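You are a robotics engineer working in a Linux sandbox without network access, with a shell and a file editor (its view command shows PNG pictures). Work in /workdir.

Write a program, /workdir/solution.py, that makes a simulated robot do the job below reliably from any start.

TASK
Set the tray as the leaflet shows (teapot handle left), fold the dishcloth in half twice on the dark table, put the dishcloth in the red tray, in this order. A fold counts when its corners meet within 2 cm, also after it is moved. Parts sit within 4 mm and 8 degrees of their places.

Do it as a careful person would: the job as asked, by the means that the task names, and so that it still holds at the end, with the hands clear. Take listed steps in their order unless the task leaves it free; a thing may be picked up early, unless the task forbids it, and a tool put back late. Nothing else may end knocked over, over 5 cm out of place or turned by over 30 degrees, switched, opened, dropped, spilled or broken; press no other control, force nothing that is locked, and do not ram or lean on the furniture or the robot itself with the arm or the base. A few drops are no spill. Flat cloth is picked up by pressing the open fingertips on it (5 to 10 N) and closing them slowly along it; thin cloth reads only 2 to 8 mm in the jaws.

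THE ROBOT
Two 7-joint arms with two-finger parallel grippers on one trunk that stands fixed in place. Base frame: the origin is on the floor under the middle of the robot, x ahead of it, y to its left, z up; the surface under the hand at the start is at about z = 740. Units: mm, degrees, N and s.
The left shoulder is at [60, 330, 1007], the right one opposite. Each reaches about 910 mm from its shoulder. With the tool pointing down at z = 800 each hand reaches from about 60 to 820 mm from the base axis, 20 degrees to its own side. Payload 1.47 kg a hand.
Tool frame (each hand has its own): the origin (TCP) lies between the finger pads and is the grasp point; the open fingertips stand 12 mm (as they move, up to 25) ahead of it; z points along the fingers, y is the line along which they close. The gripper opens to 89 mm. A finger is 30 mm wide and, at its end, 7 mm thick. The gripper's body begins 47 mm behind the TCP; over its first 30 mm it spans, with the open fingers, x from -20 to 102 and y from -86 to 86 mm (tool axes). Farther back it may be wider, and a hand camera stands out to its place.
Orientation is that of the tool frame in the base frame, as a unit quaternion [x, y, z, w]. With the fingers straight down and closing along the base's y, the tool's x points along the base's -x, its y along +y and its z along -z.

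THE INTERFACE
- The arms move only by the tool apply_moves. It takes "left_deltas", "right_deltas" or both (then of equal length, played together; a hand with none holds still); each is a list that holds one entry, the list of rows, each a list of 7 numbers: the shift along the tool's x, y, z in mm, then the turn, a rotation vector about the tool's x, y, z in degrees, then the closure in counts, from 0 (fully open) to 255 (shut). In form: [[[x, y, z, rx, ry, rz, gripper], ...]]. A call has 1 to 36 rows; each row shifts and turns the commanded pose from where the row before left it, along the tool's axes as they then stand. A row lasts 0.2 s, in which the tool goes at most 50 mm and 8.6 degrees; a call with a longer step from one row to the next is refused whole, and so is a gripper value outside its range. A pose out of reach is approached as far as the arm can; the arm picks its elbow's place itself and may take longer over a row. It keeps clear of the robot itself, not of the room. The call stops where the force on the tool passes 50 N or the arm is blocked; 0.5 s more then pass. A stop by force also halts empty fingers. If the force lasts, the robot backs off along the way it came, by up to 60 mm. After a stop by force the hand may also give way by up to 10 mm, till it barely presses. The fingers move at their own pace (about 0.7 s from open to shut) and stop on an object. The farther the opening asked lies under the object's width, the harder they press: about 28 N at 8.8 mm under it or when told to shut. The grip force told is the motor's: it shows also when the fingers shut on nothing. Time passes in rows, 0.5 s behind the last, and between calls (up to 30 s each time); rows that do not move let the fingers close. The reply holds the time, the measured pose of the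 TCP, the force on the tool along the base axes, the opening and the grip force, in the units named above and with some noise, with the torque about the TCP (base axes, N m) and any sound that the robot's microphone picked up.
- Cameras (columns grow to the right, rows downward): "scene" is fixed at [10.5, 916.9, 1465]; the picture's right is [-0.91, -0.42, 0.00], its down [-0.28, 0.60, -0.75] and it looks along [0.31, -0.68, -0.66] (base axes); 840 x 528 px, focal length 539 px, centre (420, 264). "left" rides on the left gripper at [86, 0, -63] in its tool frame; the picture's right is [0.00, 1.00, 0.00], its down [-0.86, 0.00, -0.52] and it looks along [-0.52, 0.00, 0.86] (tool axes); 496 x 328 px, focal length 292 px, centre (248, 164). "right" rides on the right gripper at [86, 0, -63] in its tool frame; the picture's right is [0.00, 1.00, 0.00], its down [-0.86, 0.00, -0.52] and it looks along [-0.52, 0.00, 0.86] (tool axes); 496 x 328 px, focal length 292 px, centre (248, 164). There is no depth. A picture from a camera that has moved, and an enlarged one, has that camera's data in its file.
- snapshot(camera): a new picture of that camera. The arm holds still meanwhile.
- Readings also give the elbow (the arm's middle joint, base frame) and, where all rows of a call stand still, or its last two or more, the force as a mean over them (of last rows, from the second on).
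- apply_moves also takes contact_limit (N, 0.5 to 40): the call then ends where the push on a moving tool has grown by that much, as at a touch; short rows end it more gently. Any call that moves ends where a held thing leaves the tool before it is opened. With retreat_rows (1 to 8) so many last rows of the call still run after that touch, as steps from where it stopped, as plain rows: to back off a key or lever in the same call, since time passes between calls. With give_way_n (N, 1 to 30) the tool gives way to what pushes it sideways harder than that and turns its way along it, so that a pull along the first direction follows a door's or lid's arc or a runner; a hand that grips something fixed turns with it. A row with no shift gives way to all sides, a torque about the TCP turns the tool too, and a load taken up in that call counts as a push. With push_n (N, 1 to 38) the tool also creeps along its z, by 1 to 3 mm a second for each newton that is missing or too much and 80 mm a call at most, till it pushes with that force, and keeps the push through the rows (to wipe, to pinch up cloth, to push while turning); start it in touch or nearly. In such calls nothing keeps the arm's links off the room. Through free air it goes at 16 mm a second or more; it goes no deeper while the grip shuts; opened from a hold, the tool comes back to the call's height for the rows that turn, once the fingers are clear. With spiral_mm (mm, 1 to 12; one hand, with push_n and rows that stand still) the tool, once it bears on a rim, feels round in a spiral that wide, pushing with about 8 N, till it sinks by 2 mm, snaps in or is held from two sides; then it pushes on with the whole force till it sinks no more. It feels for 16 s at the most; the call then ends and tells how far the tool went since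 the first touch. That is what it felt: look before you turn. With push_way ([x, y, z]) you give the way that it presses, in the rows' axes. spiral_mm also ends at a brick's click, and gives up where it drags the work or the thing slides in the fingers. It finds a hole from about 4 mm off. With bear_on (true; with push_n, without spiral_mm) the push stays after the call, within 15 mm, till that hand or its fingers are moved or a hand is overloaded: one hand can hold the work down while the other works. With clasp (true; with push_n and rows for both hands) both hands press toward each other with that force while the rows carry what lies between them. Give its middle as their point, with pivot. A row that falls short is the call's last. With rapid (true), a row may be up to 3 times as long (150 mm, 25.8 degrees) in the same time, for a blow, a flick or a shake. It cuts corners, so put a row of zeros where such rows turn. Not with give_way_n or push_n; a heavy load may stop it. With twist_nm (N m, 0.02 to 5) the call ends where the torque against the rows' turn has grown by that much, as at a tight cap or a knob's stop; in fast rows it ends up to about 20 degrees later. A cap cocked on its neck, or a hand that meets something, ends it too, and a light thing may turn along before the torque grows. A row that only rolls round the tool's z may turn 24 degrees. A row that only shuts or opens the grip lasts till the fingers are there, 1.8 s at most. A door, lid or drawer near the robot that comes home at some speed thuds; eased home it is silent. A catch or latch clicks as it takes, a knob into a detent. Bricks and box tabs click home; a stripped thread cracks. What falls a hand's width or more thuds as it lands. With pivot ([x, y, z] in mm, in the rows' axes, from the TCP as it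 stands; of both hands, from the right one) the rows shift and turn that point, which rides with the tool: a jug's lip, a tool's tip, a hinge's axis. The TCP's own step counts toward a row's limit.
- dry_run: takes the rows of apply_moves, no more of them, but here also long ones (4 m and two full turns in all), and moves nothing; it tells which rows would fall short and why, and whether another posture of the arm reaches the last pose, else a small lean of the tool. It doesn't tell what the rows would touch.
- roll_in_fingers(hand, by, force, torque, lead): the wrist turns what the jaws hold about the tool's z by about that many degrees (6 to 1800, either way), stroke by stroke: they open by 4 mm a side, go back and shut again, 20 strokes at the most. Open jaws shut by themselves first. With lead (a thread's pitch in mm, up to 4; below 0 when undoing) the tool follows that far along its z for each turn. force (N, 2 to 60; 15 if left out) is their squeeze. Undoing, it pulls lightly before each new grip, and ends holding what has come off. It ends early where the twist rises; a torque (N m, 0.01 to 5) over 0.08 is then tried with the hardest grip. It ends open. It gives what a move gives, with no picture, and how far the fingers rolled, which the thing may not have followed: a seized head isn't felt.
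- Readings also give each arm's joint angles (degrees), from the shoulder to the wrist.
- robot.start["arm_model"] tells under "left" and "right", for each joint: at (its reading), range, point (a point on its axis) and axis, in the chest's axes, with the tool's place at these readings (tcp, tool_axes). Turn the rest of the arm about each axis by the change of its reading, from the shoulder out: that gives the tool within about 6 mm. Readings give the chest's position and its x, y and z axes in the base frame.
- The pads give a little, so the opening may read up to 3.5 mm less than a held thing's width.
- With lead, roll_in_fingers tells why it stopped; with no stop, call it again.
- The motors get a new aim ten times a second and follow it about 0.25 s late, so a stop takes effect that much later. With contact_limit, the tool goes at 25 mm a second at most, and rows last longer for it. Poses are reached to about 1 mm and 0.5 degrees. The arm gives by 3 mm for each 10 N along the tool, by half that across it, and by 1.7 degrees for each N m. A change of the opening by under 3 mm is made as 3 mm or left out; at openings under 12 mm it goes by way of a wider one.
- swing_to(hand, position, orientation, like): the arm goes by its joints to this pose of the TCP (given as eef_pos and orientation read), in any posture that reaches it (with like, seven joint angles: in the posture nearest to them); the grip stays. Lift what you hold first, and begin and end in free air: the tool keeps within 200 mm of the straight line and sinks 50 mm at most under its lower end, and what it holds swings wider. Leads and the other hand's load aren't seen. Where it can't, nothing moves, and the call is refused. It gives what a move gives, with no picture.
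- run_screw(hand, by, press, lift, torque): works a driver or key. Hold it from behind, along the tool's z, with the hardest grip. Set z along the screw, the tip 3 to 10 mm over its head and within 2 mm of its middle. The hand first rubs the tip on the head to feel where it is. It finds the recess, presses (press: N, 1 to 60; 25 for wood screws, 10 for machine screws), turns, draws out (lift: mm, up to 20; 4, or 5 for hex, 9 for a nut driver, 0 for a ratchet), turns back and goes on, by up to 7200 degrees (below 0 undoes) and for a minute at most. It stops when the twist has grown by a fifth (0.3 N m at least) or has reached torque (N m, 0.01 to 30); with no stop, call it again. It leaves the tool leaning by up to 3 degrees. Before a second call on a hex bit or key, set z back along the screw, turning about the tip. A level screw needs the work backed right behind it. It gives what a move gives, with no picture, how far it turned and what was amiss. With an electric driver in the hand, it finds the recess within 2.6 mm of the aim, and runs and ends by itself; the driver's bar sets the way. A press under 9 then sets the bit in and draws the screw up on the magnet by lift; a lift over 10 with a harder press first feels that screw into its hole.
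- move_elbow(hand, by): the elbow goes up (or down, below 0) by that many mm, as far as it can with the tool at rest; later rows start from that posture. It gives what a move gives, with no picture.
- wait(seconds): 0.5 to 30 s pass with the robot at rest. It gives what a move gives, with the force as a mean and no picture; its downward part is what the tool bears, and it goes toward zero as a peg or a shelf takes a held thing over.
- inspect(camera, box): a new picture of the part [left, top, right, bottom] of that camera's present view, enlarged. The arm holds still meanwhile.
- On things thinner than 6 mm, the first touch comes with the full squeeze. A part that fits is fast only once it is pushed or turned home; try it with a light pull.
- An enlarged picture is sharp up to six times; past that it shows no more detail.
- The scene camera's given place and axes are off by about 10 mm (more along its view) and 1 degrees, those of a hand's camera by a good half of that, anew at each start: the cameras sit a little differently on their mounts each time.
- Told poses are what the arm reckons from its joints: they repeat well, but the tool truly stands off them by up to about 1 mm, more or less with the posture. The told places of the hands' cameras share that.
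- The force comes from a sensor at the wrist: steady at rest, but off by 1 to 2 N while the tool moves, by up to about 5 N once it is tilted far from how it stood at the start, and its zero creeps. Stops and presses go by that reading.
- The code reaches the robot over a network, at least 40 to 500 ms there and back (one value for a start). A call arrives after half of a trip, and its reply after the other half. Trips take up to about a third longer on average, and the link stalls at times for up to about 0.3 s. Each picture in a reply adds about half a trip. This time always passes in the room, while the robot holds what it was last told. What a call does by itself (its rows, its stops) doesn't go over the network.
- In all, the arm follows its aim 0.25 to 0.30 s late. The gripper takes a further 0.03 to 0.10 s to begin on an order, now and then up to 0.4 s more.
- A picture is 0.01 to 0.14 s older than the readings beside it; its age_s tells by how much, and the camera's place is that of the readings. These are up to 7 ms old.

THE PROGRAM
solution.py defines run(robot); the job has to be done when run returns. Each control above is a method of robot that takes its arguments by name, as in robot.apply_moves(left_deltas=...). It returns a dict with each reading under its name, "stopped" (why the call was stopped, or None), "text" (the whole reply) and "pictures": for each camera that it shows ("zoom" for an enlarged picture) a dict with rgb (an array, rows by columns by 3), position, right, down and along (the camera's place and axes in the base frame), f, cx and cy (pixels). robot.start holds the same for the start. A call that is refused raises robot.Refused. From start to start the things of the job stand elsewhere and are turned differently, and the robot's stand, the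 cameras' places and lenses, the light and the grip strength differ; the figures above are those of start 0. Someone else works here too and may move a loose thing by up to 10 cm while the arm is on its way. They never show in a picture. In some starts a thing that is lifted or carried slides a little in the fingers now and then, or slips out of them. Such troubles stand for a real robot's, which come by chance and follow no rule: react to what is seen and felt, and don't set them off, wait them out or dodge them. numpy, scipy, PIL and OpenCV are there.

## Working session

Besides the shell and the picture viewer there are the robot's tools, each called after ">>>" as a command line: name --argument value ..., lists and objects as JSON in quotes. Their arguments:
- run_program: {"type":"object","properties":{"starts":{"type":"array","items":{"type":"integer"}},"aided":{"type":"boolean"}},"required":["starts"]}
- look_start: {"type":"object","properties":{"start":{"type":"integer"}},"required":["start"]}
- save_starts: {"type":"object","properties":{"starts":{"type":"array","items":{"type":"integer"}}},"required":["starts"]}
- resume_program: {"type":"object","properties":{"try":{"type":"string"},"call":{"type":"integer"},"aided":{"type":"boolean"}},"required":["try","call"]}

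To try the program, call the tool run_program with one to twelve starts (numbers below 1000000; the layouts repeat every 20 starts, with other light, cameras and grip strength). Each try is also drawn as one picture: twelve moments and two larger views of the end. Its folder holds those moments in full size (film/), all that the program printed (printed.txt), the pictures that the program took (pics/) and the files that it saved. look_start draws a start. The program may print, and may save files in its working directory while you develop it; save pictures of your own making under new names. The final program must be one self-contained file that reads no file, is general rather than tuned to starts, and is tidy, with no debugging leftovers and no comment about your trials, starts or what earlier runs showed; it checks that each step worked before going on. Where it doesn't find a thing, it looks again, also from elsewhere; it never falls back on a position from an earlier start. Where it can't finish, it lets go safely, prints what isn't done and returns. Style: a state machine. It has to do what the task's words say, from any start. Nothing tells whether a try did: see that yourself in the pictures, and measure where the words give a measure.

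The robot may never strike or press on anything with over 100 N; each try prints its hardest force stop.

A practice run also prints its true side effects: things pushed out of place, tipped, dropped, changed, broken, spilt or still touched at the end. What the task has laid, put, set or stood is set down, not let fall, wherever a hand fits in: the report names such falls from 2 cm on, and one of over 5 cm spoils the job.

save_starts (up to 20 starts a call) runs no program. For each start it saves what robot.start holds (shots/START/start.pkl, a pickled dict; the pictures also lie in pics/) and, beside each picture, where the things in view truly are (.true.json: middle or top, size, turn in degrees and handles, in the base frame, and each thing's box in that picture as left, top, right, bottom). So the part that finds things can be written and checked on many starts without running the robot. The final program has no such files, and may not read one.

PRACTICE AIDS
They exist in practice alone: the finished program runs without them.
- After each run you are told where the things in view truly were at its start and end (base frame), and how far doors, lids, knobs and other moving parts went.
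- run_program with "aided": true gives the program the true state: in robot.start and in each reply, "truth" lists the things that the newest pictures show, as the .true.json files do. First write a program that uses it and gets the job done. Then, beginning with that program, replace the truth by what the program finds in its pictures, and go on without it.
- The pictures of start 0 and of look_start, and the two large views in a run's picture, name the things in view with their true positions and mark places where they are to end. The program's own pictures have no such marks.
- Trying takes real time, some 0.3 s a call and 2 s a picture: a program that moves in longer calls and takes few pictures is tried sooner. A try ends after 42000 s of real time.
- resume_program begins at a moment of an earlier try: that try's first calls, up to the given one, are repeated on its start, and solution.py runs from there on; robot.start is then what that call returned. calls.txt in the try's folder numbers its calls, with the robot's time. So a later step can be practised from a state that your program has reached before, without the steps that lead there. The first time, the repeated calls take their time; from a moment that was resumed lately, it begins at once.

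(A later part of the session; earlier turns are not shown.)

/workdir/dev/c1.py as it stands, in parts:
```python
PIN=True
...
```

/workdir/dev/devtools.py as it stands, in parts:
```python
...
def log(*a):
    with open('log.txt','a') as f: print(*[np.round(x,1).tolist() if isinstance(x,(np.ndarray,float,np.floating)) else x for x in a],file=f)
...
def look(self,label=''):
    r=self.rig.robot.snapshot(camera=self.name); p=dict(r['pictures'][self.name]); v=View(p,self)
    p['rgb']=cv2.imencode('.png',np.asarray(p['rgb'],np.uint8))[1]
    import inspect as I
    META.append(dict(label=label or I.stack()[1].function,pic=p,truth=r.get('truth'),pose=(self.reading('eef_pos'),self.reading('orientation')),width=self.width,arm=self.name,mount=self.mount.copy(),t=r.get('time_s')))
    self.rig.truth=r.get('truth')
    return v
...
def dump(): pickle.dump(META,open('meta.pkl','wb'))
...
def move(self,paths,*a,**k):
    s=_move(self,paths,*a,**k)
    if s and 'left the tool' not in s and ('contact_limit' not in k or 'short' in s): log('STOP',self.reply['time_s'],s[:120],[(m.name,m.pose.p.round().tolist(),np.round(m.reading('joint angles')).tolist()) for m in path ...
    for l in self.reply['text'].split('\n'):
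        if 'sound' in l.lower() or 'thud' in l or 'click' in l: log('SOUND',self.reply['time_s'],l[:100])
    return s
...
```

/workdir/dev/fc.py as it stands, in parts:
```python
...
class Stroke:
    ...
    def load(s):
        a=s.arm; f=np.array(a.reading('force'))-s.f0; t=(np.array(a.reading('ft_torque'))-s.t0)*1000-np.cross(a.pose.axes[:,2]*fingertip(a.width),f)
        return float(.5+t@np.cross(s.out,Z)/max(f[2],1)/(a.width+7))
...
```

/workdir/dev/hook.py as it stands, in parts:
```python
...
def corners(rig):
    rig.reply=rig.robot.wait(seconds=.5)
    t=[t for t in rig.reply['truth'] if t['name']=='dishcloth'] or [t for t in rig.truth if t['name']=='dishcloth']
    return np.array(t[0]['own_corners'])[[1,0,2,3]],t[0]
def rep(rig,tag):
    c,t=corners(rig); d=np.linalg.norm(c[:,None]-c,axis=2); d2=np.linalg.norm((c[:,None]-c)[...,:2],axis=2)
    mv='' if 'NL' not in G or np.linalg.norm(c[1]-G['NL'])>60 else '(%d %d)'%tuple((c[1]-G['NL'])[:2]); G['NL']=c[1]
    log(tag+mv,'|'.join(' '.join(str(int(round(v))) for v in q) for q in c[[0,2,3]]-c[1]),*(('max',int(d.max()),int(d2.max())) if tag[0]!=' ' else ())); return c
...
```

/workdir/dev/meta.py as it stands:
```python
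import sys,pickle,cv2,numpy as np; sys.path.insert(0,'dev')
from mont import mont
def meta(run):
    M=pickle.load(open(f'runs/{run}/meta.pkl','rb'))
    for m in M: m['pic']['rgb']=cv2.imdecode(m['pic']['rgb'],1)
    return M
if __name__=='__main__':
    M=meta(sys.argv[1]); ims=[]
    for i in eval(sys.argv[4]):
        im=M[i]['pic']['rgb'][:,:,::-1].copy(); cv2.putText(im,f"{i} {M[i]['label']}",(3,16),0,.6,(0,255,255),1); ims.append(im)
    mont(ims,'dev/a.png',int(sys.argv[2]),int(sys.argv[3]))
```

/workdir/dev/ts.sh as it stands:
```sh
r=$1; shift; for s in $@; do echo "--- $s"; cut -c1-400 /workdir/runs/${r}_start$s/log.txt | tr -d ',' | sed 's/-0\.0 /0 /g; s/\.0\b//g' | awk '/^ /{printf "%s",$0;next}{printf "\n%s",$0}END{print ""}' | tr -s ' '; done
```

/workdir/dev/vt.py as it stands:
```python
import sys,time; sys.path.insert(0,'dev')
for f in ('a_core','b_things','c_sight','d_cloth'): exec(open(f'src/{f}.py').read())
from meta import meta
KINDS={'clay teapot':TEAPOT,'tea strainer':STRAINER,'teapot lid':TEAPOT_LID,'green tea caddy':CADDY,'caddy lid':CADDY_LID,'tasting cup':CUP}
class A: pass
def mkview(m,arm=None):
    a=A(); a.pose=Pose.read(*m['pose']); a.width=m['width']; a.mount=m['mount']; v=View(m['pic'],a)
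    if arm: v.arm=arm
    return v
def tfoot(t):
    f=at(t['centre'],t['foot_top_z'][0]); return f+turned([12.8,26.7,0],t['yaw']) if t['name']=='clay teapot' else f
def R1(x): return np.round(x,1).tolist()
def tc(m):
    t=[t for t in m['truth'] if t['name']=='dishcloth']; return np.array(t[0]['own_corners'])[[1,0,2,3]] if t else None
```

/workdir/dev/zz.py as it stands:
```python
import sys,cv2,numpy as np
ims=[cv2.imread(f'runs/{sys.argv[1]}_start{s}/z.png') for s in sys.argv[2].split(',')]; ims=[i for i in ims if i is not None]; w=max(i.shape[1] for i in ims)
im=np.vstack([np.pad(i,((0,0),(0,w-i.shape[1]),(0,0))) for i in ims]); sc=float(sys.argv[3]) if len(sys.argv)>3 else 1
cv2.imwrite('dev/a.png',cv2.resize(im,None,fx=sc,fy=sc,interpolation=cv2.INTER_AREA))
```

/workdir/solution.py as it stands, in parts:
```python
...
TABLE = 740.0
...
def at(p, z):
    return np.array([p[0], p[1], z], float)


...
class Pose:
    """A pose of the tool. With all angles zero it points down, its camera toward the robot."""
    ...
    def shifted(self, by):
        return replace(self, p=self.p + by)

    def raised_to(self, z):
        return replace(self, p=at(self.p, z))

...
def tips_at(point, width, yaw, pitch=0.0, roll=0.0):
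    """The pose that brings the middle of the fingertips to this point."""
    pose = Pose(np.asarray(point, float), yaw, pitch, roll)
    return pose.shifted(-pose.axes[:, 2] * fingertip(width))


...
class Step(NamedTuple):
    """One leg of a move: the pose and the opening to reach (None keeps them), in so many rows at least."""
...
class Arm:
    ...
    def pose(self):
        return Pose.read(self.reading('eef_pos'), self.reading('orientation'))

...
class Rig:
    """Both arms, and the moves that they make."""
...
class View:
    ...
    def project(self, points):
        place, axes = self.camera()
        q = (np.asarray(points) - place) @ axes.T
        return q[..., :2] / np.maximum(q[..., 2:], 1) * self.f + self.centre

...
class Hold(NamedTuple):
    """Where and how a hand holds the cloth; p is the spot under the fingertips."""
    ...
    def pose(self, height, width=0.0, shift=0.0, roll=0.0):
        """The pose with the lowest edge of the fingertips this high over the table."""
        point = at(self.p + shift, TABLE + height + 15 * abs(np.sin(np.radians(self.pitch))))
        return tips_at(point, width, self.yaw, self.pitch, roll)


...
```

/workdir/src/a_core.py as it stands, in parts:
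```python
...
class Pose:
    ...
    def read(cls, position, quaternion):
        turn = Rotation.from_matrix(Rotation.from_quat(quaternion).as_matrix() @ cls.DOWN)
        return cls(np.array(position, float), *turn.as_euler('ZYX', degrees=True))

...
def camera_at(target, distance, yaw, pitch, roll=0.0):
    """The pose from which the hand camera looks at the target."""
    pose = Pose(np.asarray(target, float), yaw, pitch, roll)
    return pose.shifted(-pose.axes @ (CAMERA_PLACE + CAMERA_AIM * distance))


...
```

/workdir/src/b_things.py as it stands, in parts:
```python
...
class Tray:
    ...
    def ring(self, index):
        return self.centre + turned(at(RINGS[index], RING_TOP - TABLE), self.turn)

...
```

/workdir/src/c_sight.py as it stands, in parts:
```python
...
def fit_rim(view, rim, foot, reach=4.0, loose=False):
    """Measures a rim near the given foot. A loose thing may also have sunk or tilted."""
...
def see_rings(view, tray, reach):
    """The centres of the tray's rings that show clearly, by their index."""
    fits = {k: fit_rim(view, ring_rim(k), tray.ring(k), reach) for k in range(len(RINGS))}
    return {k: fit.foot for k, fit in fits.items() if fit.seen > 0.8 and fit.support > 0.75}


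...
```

```bash
cd /workdir && sh dev/ts.sh 056 126 129 131 132 133 134; python3 dev/zz.py 056 126,129,131,132,133,134 .8
```

```text
--- 126

slide cup 45 [0 0 -4.4] err [-0.8 -0.2 1 1]
TEA 318 [0 4 0 0 8 0 0 0 0] [0.8 1.6 1.8]
e1 [-7 3 -11 5] [177 284] w 6.2 8.2 a:0 6/7 48:0 6/3 38:0 6/3 30:0 6/1 24:0 5/0 18:0 6/2 13:1 7/2 (0 7) 4 -55 14|10 -55 9|11 -4 -2 up:1 7/1 sh:1 7/1 dn:1 7/1 up:1 7/1 sh:1 7/1 dn:0 7/1 down(0 0) 0 -48 16|7 -48 10|11 -4 -2 sw1(0 0) 7 13 12|12 4 16|11 -4 -2
STACK(1 -1) 7 14 12|11 5 14|11 -4 -2 max 23 18 size [176 146] stag [-4 10] 2 0 w 0 6.2
_TRAY 7 14 12|7 -4 15|11 -2 -1 max 21 18 size [171 142] stag [-1 18] 2 1
--- 129

TROUBLE carry a move did not get through (stopped in row 5 (left hand): the held thing left the tool; th 229 pic 42 36.8 88.7 [0.6 -0.8 0 0]
TEA 362 [0 3 0 0 8 0 0 0 0] [0.8 1.2 2.8]
e1 [-10 8 -11 8] [177 282]
TROUBLE take_edge the fingers did not get both plies of the dishcloth 466 pic 77 53.1 52.5 [177 282]
e1 [-7 -28 -10 9] [176 278]
TROUBLE take_edge the fingers did not get both plies of the dishcloth 522 pic 82 52.5 52.8 [176 278]
e1 [-6 -32 -12 6] [176 269] w 11.6 4.3 a:8 10/8 48:8 11/2 38:8 10/2 30:8 11/3 24:8 10/4 18:8 11/2 13:8 11/-2 (10 11) -10 -63 20|-8 -68 2|12 -7 -2 up:10 12/-3 sh:9 11/-2 dn:12 12/-12 up:12 12/-12 sh:12 12/-10 dn:13 12/-12 down(5 1) -7 -51 20|-6 -69 5|11 -7 -2 sw1(0 0) 11 15 10|1 -19 19|11 -7 -1
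STACK(-14 -7) 8 19 5|5 -10 11|13 -4 -2 max 29 29 size [175 155] stag [3 23] 1 0 w 0 11.3
_TRAY 9 16 2|4 -7 8|11 -8 -2 max 24 24 size [184 139] stag [7 20] 1 1
--- 131

TEA 295 [1 3 0 0 0 0 0 0 0] [0.8 1.2 2.7]
e1 [-5 2 -11 3] [179 285] w 8.2 2.3 a:6 6/3 48:6 6/-1 38:6 6/-1 30:6 6/-2 24:6 6/-2 18:6 6/-2 13:9 6/-2 (8 8) -5 -52 12|4 -53 7|11 -2 -2 up:7 6/-1 sh:7 6/-1 dn:8 6/-2 up:7 6/-1 sh:7 6/-1 dn:8 7/-2 down(0 1) 1 -48 12|10 -48 8|11 -3 -2 sw1(3 20) 9 17 14|13 5 2|11 -5 -2
STACK(1 -2) 9 24 3|16 15 8|11 -4 -2 max 28 28 size [176 153] stag [-4 8] 2 0
STOP 468.8 the move fell short [('left' [354 164 902] [-16 -18 48 140 7 63 -40])] ['left hand out of reach approached as far as the arm can: row 1 (row 1: the arm would meet the other arm; short by 5 mm and 8 degrees)'] w 0 6.2
_TRAY 8 19 12|7 15 8|11 -4 -2 max 27 23 size [182 148] stag [1 6] 2 1
--- 132

TROUBLE grip the strainer is not where it was 111 pic 18 74 88.7 [-4.1 -95.7 0 0]
off cup [-1.1 2.4 1 9]
slide cup 58 [0 0 13.8] err [-0.7 -0.5 1.3 1]
TEA 468 [0 7 0 0 7 4 4 5 4 5 5 5 5 3 2 1 0 0] [0.8 3 2.1]
e1 [-5 3 -9 4] [179 288] w 8 10 a:1 3/7 48:1 3/3 38:1 3/3 30:1 3/1 24:1 3/0 18:1 3/0 13?:1 3/0 (-2 4) 4 -50 13|9 -50 8|9 -4 -2 up:1 3/2 sh:1 3/3 dn:1 3/0 up:1 3/2 sh:1 3/2 dn:2 4/0 down(1 0) 3 -47 13|9 -47 7|9 -3 -2 sw1(-1 0) 3 16 10|11 2 13|10 -3 -2
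STACK(1 -1) 2 18 7|11 4 11|10 -3 -2 max 24 22 size [176 151] stag [-7 15] 2 0 w 0 9.5
_TRAY 4 16 8|8 -1 12|9 -3 -1 max 21 19 size [184 141] stag [-3 18] 2 1
--- 133

TROUBLE grip the caddy is not where it was 151 pic 28 66.5 88.9 [-13.1 -75.5 0 0]
off cup [2.9 -0.8 0 0]
TROUBLE review the caddy lid no longer sits in its place 357 pic 71 88.5 88.9 [0.7 0.2 0 0]
TROUBLE review the caddy lid no longer sits in its place 388 pic 78 88.9 88.9 [1.2 2.6 0 0]
TROUBLE review the caddy lid no longer sits in its place 418 pic 85 88.9 88.9 [1.3 1.7 0 0]
TROUBLE review the caddy lid no longer sits in its place 448 pic 92 88.9 88.9 [1 1.9 0 0]
TROUBLE review the teapot lid no longer sits in its place 478 pic 99 88.5 88.9 [0.8 0.1 0 0]
TROUBLE review the caddy lid no longer sits in its place 504 pic 106 88.9 88.9 [-0.1 0.7 0 0]
TROUBLE review the caddy lid no longer sits in its place 534 pic 113 88.5 88.9 [0.6 1.8 0 0]
--- 134

TEA 314 [1 5 0 0 8 0 0 0 0] [0.9 1.5 3.4]
e1 [-7 7 -5 8] [177 287] w 4.9 3 a:-2 -1/2 48:-2 0/2 38:-2 0/2 30:-2 0/2 24:-2 0/2 18:-2 0/2 13:0 6/-2 (2 9) 2 -54 16|6 -54 10|5 -9 -1 up:1 6/-2 sh:0 6/-2 dn:0 6/-2 up:0 6/-2 sh:0 6/-2 dn:4 10/-4 down(3 4) -1 -52 17|3 -52 10|5 -9 -1 sw1(7 40) 27 -10 28|12 -51 10|4 -10 -1
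STACK(0 -1) 22 8 13|20 7 15|4 -11 -1 max 29 26 size [180 150] stag [1 1] 2 0
STOP 497.3 the move fell short [('left' [342 134 901] [-84 19 126 138 -22 67 -13])] ['left hand out of reach approached as far as the arm can: row 1 (row 1: the arm would meet the other arm; short by 5 mm and 8 degrees)'] w 0 13.3
_TRAY 12 1 12|11 -2 17|12 0 -1 max 20 12 size [183 144] stag [-9 -5] 2 1[ WARN:0@0.026] global loadsave.cpp:275 findDecoder imread_('runs/056_start133/z.png'): can't open/read file: check file path/integrity
```

View /workdir/dev/a.png

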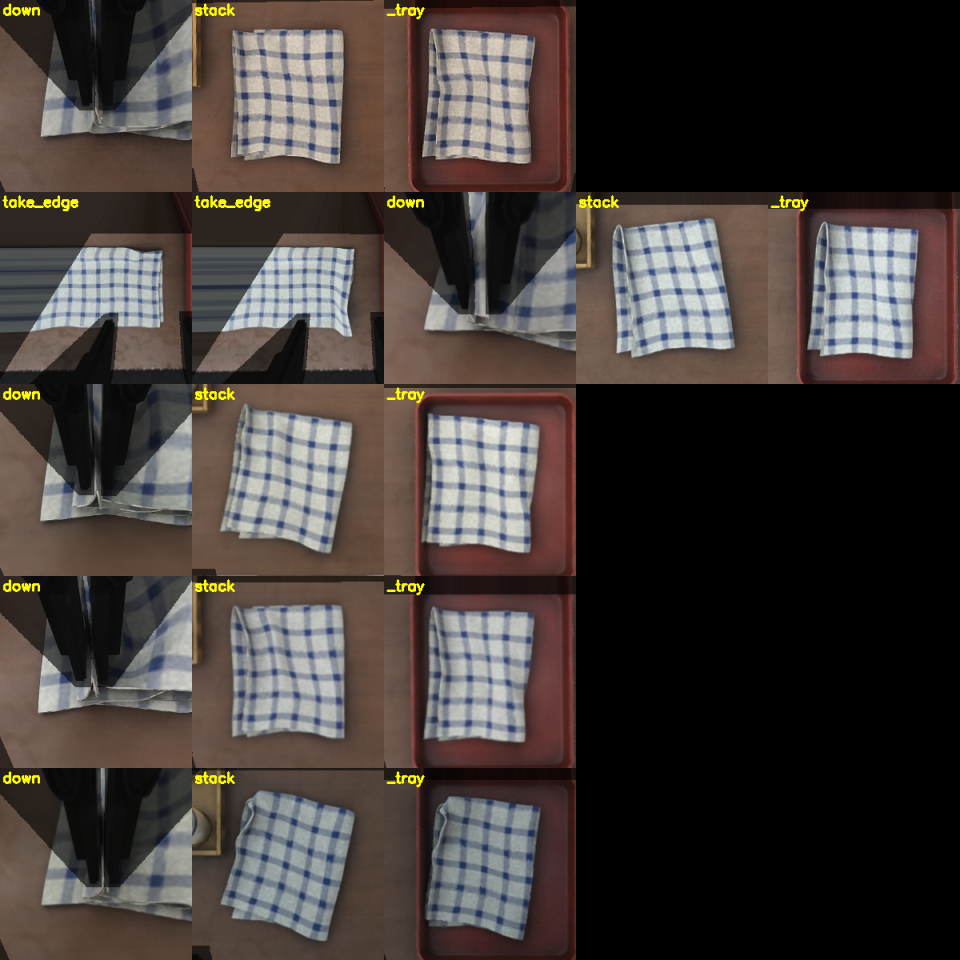

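```bash
cd /workdir && cat > dev/callno.py <<'E'
import sys,pickle
# call numbers of the snapshots, by picture index
r=sys.argv[1]; M=pickle.load(open(f'runs/{r}/meta.pkl','rb')); S=[l.split()[0] for l in open(f'runs/{r}/calls.txt') if 'snapshot' in l]
print([(i,M[i]['label'][:7],int(S[i])) for i in range(len(M)-int(sys.argv[2]),len(M))]); print({m['arm']:m['mount'].round(2).tolist() for m in M})
E
python3 dev/callno.py 056_start126 6; python3 dev/callno.py 056_start132 5
echo 'cd /workdir; cat src/[a-g]_*.py dev/devtools.py dev/pars.py dev/hook.py dev/x0.py $1 > solution.py; python3 -c "import solution"' > dev/mkx.sh
cat > dev/pars.py <<'E'
CLOTH_ONLY=False
PARS=[dict(PIN=True)]
E
cat > dev/x0.py <<'E'
SS=[]
def side(rig,label):
    L=rig.left; c,_=corners(rig); p=at(c[1]+[-75,-60,0],TABLE+22)
    L.move(L.pose.raised_to(max(L.pose.p[2],TABLE+90)),Step(tips_at(p+Z*70,89,0,-20),89),tips_at(p,89,0,-20),hold=2)
    v=L.look(); u=v.project(c[1]).astype(int); im=np.ascontiguousarray(v.rgb[max(u[1]-110,0):,:,::-1][:140]).astype(np.uint8)
    cv2.putText(im,label,(3,18),0,.6,(0,255,255),2); SS.append(im); cv2.imwrite('s.png',np.vstack(SS)); L.move(L.pose.shifted(Z*60))
def run(robot):
    import traceback
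    rig=Rig(robot); rig.truth=[]
    for a in (rig.left,rig.right): a.asked=a.width
    try: exp(rig)
    except Exception: log(traceback.format_exc())
    finally: dump()
E
cat > dev/x1.py <<'E'
def exp(rig):
    L,R=rig.left,rig.right; R.look(); c=rep(rig,'S'); R.move(R.pose.shifted([30,-200,0])); R.look()
    L.move(Pose(at(c[1]+[-20,60,0],900),0)); side(rig,'start')
    h=Hold(c[1]+X*18,0)
    L.move(Step(h.pose(60,0,Y*40),0),h.pose(1.5,0,Y*40),pace=15,hold=2)
    for d in (15,10,5,0,-5):
        L.move(h.pose(1.5,0,Y*(d+7)),pace=3,hold=2); rep(rig,'jog%d'%d)
    L.move(h.pose(1.5,0,Y*20),h.pose(40,0,Y*20),pace=8,hold=1); c=rep(rig,'off'); side(rig,'jog')
    h=Hold(c[2]+X*12-Y*6,0)
    L.move(Step(h.pose(60),0),h.pose(14),pace=15,hold=2); L.move(Step(rows=15),push_n=10); rep(rig,'press'); L.move(h.pose(40),pace=8,hold=2); rep(rig,'off'); side(rig,'press')
    rig.robot.wait(seconds=10); rep(rig,'wait')
E
sh dev/mkx.sh dev/x1.py
```

```text
[(93, 'see', 264), (94, 'see', 265), (95, 'look_at', 276), (96, 'look_at', 279), (97, 'confirm', 281), (98, 'look_at', 304)]
{'left': [-5.09, -1.3, -0.69, -0.26, -0.05, -0.06], 'right': [7.44, 6.29, -12.63, -0.46, -0.2, -0.98]}
[(107, 'see', 329), (108, 'look_at', 340), (109, 'look_at', 343), (110, 'confirm', 345), (111, 'look_at', 368)]
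{'left': [-9.98, -1.06, 0.97, -0.14, -0.48, 0.01], 'right': [0.27, 6.71, 5.45, -0.18, -0.05, -0.19]}
```

>>> resume_program --try "056_start126" --call 276 --aided true

```text
start 126: the program ran to its end; ended at 526 s after 37 calls; force stops 0; side effects: none; picture: runs/057_start126/film.png
truly, at the start (base frame, mm): clay teapot middle [293.0, 293.0, 772.0], turned 0.0 degrees; tea strainer middle [292.0, 444.0, 758.0], turned -4.0 degrees; teapot lid middle [262.0, 75.0, 756.0], turned -103.0 degrees; green tea caddy middle [349.0, 152.0, 775.0], turned 77.0 degrees; caddy lid middle [274.0, 165.0, 750.0], turned 89.0 degrees; tasting cup middle [631.0, 499.0, 765.0], turned -167.0 degrees; tasting cup middle [472.0, 522.0, 765.0], turned 70.0 degrees; tasting cup middle [381.0, 528.0, 765.0], turned -154.0 degrees; tasting cup middle [420.0, 424.0, 765.0], turned 22.0 degrees; dishcloth middle [378.0, -126.0, 741.0], its own corners [[189.0, -3.0, 741.0], [217.0, -275.0, 741.0], [559.0, -244.0, 741.0], [530.0, 28.0, 742.0]], 100% lying open; dark table top [530.0, 0.0, 740.0], turned -90.0 degrees; towel basket top [400.0, -400.0, 745.0], turned -90.0 degrees; red end cap middle [400.0, 785.0, 753.0], turned 90.0 degrees; red end cap middle [400.0, 840.0, 753.0], turned 90.0 degrees; orange offer flag middle [480.0, 800.0, 773.0], turned -90.0 degrees; spacer tube middle [430.0, 910.0, 766.0], turned 90.0 degrees
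truly, at the end (base frame, mm): clay teapot middle [533.0, 271.0, 780.0], turned 179.0 degrees; teapot lid middle [519.0, 244.0, 823.0], turned -14.0 degrees; green tea caddy middle [526.0, 136.0, 783.0], turned 45.0 degrees; caddy lid middle [526.0, 136.0, 814.0], turned 106.0 degrees; tasting cup middle [433.0, 321.0, 773.0], turned -176.0 degrees; tasting cup middle [433.0, 194.0, 773.0], turned -49.0 degrees; tasting cup middle [432.0, 257.0, 773.0], turned 127.0 degrees; tasting cup middle [432.0, 129.0, 773.0], turned -19.0 degrees; dishcloth middle [386.0, -28.0, 745.0], its own corners [[301.0, 30.0, 743.0], [306.0, 44.0, 751.0], [310.0, 37.0, 754.0], [312.0, 27.0, 741.0]], 28% lying open; dark table top [530.0, 0.0, 740.0], turned -90.0 degrees; towel basket top [400.0, -400.0, 745.0], turned -90.0 degrees; red tray middle [400.0, -400.0, 755.0], turned -90.0 degrees; bamboo tea tray middle [485.0, 225.0, 748.0], turned -90.0 degrees
```

```bash
cd /workdir && d=$(ls -dt runs/*/ | head -1); echo $d; cat $d/log.txt; cp $d/s.png dev/a.png
```

```text
runs/057_start126/
S 7 14 12|11 5 14|11 -4 -2 max 23 18
jog15(0 0) 7 8 18|11 5 16|11 -4 -1 max 22 12
jog10(0 0) 9 2 21|11 0 19|11 -4 -2 max 23 11
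jog5(0 0) 9 -4 23|11 -6 22|11 -4 -2 max 25 12
jog0(0 0) 9 -12 23|11 -15 23|11 -4 -2 max 29 18
jog-5(-1 -5) 12 -14 23|12 -17 23|11 -1 -1 max 31 20
off(1 3) 5 11 11|9 3 15|10 -3 -2 max 19 14
press(1 -2) 4 15 0|8 9 1|10 -3 -1 max 19 18
off(-1 1) 5 14 8|9 7 11|11 -3 -2 max 20 18
wait(0 0) 5 14 8|9 7 11|11 -3 -2 max 20 18
```

View /workdir/dev/a.png

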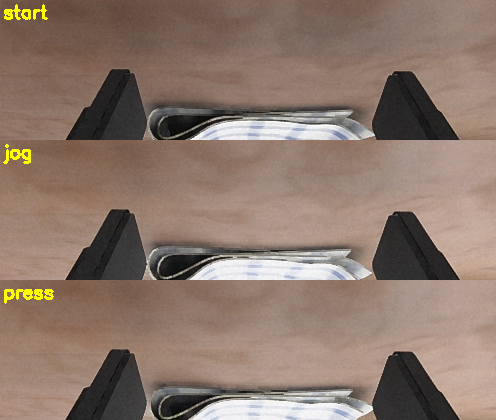

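```bash
cd /workdir && cat > dev/x1.py <<'E'
def far(rig,label):
    R=rig.right; c,_=corners(rig); t=c[1]+[172,-50,5]
    p=camera_at(t,190,180,-25); R.move(R.pose.raised_to(max(R.pose.p[2],TABLE+110)),Step(p.raised_to(TABLE+110),89),p.raised_to(max(p.p[2],TABLE+55)),hold=2)
    v=R.look(); u=v.project(t).astype(int); im=np.ascontiguousarray(v.rgb[max(u[1]-40,0):,:,::-1][:130]).astype(np.uint8)
    cv2.putText(im,label,(3,18),0,.6,(0,255,255),2); SS.append(im); cv2.imwrite('s.png',np.vstack(SS)); R.move(R.pose.shifted(Z*50))
def exp(rig):
    L,R=rig.left,rig.right; R.look(); c=rep(rig,'S'); far(rig,'start')
    h=Hold(c[1]+X*160,180,-10)
    R.move(Step(h.pose(60,0,-Y*14),0),h.pose(20,0,-Y*14),pace=15,hold=2); R.move(Step(rows=10),push_n=10); rep(rig,'press'); R.move(R.pose.shifted(Z*40),pace=8,hold=2); rep(rig,'off'); far(rig,'press')
    R.move(Step(h.pose(60,0,-Y*60),0),h.pose(14,0,-Y*60),pace=15,hold=2); rep(rig,'on'); R.move(h.pose(14,0,Y*25),pace=6,hold=2); R.move(R.pose.shifted(Z*40),pace=8,hold=2); rep(rig,'iron'); far(rig,'iron')
    h=Hold(c[1]+X*110,180,-10)
    R.move(Step(h.pose(60,0,-Y*4),0),h.pose(20,0,-Y*4),pace=15,hold=2); R.move(Step(rows=10),push_n=10); rep(rig,'mid'); R.move(R.pose.shifted(Z*40),pace=8,hold=2); rep(rig,'off')
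    h=Hold(c[1]+X*25-Y*115,180,-10)
    R.move(Step(h.pose(60),0),h.pose(20),pace=15,hold=2); R.move(Step(rows=10),push_n=10); rep(rig,'fold'); R.move(R.pose.shifted(Z*40),pace=8,hold=2); rep(rig,'off'); far(rig,'fold')
E
sh dev/mkx.sh dev/x1.py
```

```text
(no output)
```

>>> resume_program --try "056_start126" --call 276 --aided true

```text
start 126: the program ran to its end; ended at 525 s after 38 calls; force stops 0; side effects: none; picture: runs/058_start126/film.png
truly, at the start (base frame, mm): clay teapot middle [293.0, 293.0, 772.0], turned 0.0 degrees; tea strainer middle [292.0, 444.0, 758.0], turned -4.0 degrees; teapot lid middle [262.0, 75.0, 756.0], turned -103.0 degrees; green tea caddy middle [349.0, 152.0, 775.0], turned 77.0 degrees; caddy lid middle [274.0, 165.0, 750.0], turned 89.0 degrees; tasting cup middle [631.0, 499.0, 765.0], turned -167.0 degrees; tasting cup middle [472.0, 522.0, 765.0], turned 70.0 degrees; tasting cup middle [381.0, 528.0, 765.0], turned -154.0 degrees; tasting cup middle [420.0, 424.0, 765.0], turned 22.0 degrees; dishcloth middle [378.0, -126.0, 741.0], its own corners [[189.0, -3.0, 741.0], [217.0, -275.0, 741.0], [559.0, -244.0, 741.0], [530.0, 28.0, 742.0]], 100% lying open; dark table top [530.0, 0.0, 740.0], turned -90.0 degrees; towel basket top [400.0, -400.0, 745.0], turned -90.0 degrees; red end cap middle [400.0, 785.0, 753.0], turned 90.0 degrees; red end cap middle [400.0, 840.0, 753.0], turned 90.0 degrees; orange offer flag middle [480.0, 800.0, 773.0], turned -90.0 degrees; spacer tube middle [430.0, 910.0, 766.0], turned 90.0 degrees
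truly, at the end (base frame, mm): clay teapot middle [533.0, 271.0, 780.0], turned 179.0 degrees; teapot lid middle [519.0, 244.0, 823.0], turned -14.0 degrees; green tea caddy middle [526.0, 136.0, 783.0], turned 45.0 degrees; caddy lid middle [526.0, 136.0, 814.0], turned 106.0 degrees; tasting cup middle [433.0, 321.0, 773.0], turned -176.0 degrees; tasting cup middle [433.0, 194.0, 773.0], turned -49.0 degrees; tasting cup middle [432.0, 257.0, 773.0], turned 127.0 degrees; tasting cup middle [432.0, 129.0, 773.0], turned -19.0 degrees; dishcloth middle [383.0, -31.0, 744.0], its own corners [[296.0, 24.0, 743.0], [303.0, 43.0, 753.0], [306.0, 35.0, 755.0], [307.0, 20.0, 741.0]], 29% lying open; dark table top [530.0, 0.0, 740.0], turned -90.0 degrees; bamboo tea tray middle [485.0, 225.0, 748.0], turned -90.0 degrees; tea tray leaflet middle [701.0, 209.0, 873.0], turned -87.0 degrees; red tray middle [400.0, -400.0, 755.0], turned -90.0 degrees
```

```bash
cd /workdir && d=$(ls -dt runs/*/ | head -1); echo $d; cat $d/log.txt; python3 -c "
import cv2; cv2.imwrite('dev/a.png',cv2.resize(cv2.imread('$d/s.png'),None,fx=1.4,fy=1.4,interpolation=cv2.INTER_CUBIC))"
```

```text
runs/058_start126/
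S 7 14 12|11 5 14|11 -4 -2 max 23 18
press(0 1) 7 13 12|11 5 14|11 -4 -2 max 22 17
off(0 -1) 7 14 12|10 5 14|11 -3 -2 max 22 17
on(0 0) 7 14 12|10 5 14|11 -3 -2 max 22 17
iron(0 0) 7 14 12|10 5 14|11 -3 -2 max 22 17
mid(0 1) 7 13 12|10 5 13|11 -4 -2 max 22 17
off(0 -1) 7 14 12|10 5 14|11 -3 -2 max 22 17
fold(-5 -9) 7 18 10|10 11 11|11 -4 -2 max 25 22
off(0 0) 7 19 10|10 11 12|11 -4 -2 max 26 23
```

View /workdir/dev/a.png

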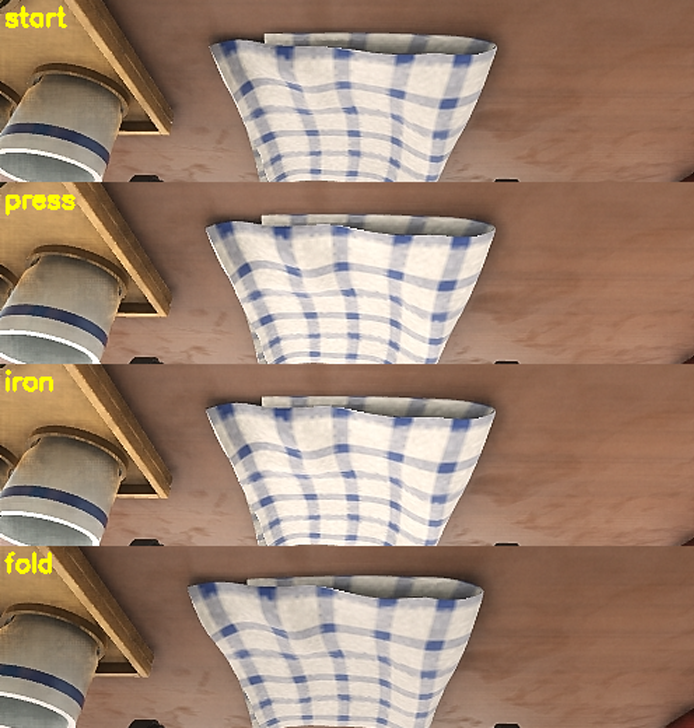

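```bash
cd /workdir && python3 - <<'E'
exec(open('dev/vt.py').read())
def ttray(M):
    t=[t for m in M for t in m['truth'] if t['name']=='bamboo tea tray'][0]; return Tray(at(t['centre'],740),t['yaw']+90)
for r in ('056_start132','055_start132','056_start133'):
    M=meta(r); tr=ttray(M); print(r)
    for i,m in enumerate(M[:70]):
        if m['label']=='carry':
            v=mkview(m); e={k:R1((c-tr.ring(k))[:2]) for k,c in see_rings(v,tr,4).items()}
            if any(np.hypot(*q)>1.8 for q in e.values()): print(' ',i,e)
for r in ('056_start133','056_start134','056_start126','056_start132'):
    M=meta(r); idx=[i for i in range(1,len(M)-1) if M[i-1]['label']=='check' and M[i]['label']==M[i+1]['label']=='look_at'][0]; out=[]
    for t in M[idx]['truth']:
        if t['name'] in('teapot lid','caddy lid','tasting cup'):
            k=KINDS[t['name']]; f=at(t['centre'],748+{'teapot lid':59,'caddy lid':56}.get(t['name'],0))
            out.append([R1((fit_rim(mkview(M[j]),k.rim,f,6).foot-f)[1]) for j in (idx,idx+1)])
    print(r,out)
E
```

```text
056_start132
  32 {1: [0.1, -0.1], 2: [-2.2, 0.8], 5: [-0.2, -0.9]}
  52 {3: [-1.7, 2.4]}
  57 {2: [-0.8, 2.9]}
055_start132
056_start133
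  14 {1: [2.0, 1.3]}
  19 {4: [2.2, 0.2]}
  24 {1: [1.6, 2.1], 4: [2.1, 0.5], 5: [3.4, 1.0]}
056_start133 [[0.3, 1.7], [-0.1, 3.0], [-0.5, 1.0], [-1.8, -0.2], [-0.6, 1.1], [-0.6, 1.0]]
056_start134 [[1.4, 2.4], [0.6, 2.8], [-0.1, 1.2], [-0.1, 1.0], [-1.2, 0.2], [-0.9, 0.6]]
056_start126 [[-1.0, -1.1], [-0.9, 0.4], [-0.2, 0.1], [-0.2, -0.2], [-0.2, -0.1], [0.4, 0.1]]
056_start132 [[1.4, 0.3], [0.6, 1.2], [0.1, -0.6], [-1.6, -3.5], [-0.1, -0.8], [0.4, -0.5]]
```

```bash
cd /workdir && cat > dev/v13.py <<'E'
exec(open('dev/vt.py').read())
import glob
def ttray(M):
    t=[t for m in M for t in m['truth'] if t['name']=='bamboo tea tray'][0]; return Tray(at(t['centre'],740),t['yaw']+90)
for d in sorted(glob.glob('runs/056_*')+glob.glob('runs/049_*')):
    M=meta(d[5:]); tr=ttray(M); k=[i for i,m in enumerate(M) if m['mount'].any()][0]; E=[]
    for m in M[k-3:k]:
        m['mount']=M[k]['mount']; E+=[c-tr.ring(j) for j,c in see_rings(mkview(m),tr,4).items()]
    H=[]
    for i,m in enumerate(M):
        if m['label']=='carry':
            v=mkview(m); t=min([t for t in m['truth'] if t['name'] in KINDS],key=lambda t:np.linalg.norm(tfoot(t)+Z*KINDS[t['name']].grip+Z*24-v.pose.p))
            if t['name']=='tasting cup': H.append((round(v.pose.yaw),round(v.pose.pitch),*R1(((tfoot(t)+Z*32-v.pose.p)@v.pose.axes)[:2])))
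    print(d[5:],R1(M[k]['mount']),'tray',R1(np.mean(E,0)[:2]),len(E),*(H if '132' in d or '133' in d else R1(np.mean(H or [[0]*4],0)[2:])))
E
python3 dev/v13.py | tr -d ,
```

```text
049_start124 [2.8 -1.0 8.0 -0.3 0.6 0.0] tray [0.3 0.2] 17 0.0 0.0
049_start125 [-4.3 -4.4 15.7 -0.6 -0.5 -0.1] tray [0.0 0.8] 17 0.0 0.2
049_start126 [-5.3 -1.1 -0.7 -0.2 -0.0 0.3] tray [-0.3 -0.0] 18 0.0 0.0
049_start127 [-2.9 -1.9 -4.0 0.3 0.2 -0.7] tray [0.3 0.7] 18 -0.3 0.1
049_start128 [-1.9 -5.7 8.7 -0.4 0.4 -0.3] tray [-0.5 0.3] 18 0.4 0.0
049_start129 [-5.2 1.1 -5.5 -0.2 -0.1 -0.1] tray [-0.1 0.2] 18 0.0 0.0
049_start130 [0.1 -0.8 1.1 -0.3 -0.2 -0.7] tray [0.1 0.8] 18 -0.2 0.3
049_start131 [-2.4 0.4 -0.9 -0.5 -0.1 0.1] tray [0.0 0.9] 18 -0.9 0.2
056_start126 [-5.1 -1.3 -0.7 -0.3 -0.0 -0.1] tray [-0.3 -0.1] 18 -0.0 -0.2
056_start129 [-5.1 1.1 -4.6 -0.2 -0.1 -0.1] tray [-0.0 0.2] 18 -0.4 0.2
056_start131 [-2.3 1.5 -0.4 -0.3 -0.0 -0.4] tray [-0.0 0.7] 18 -0.6 -0.1
056_start132 [-10.0 -1.1 1.0 -0.1 -0.5 0.0] tray [-0.5 0.3] 18 (160 0 0.2 -0.3) (81 0 0.5 -0.6) (-50 0 -0.2 -0.1) (-90 0 0.6 0.4)
056_start133 [-4.1 1.6 4.2 0.2 -0.1 -0.3] tray [0.7 0.4] 18 (150 0 -0.4 0.8) (80 0 0.1 -0.1) (130 0 -0.8 0.1) (-90 0 -1.1 -0.3)
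056_start134 [-1.2 3.5 5.4 -0.1 0.3 -0.5] tray [0.7 0.6] 18 -0.4 0.5
```

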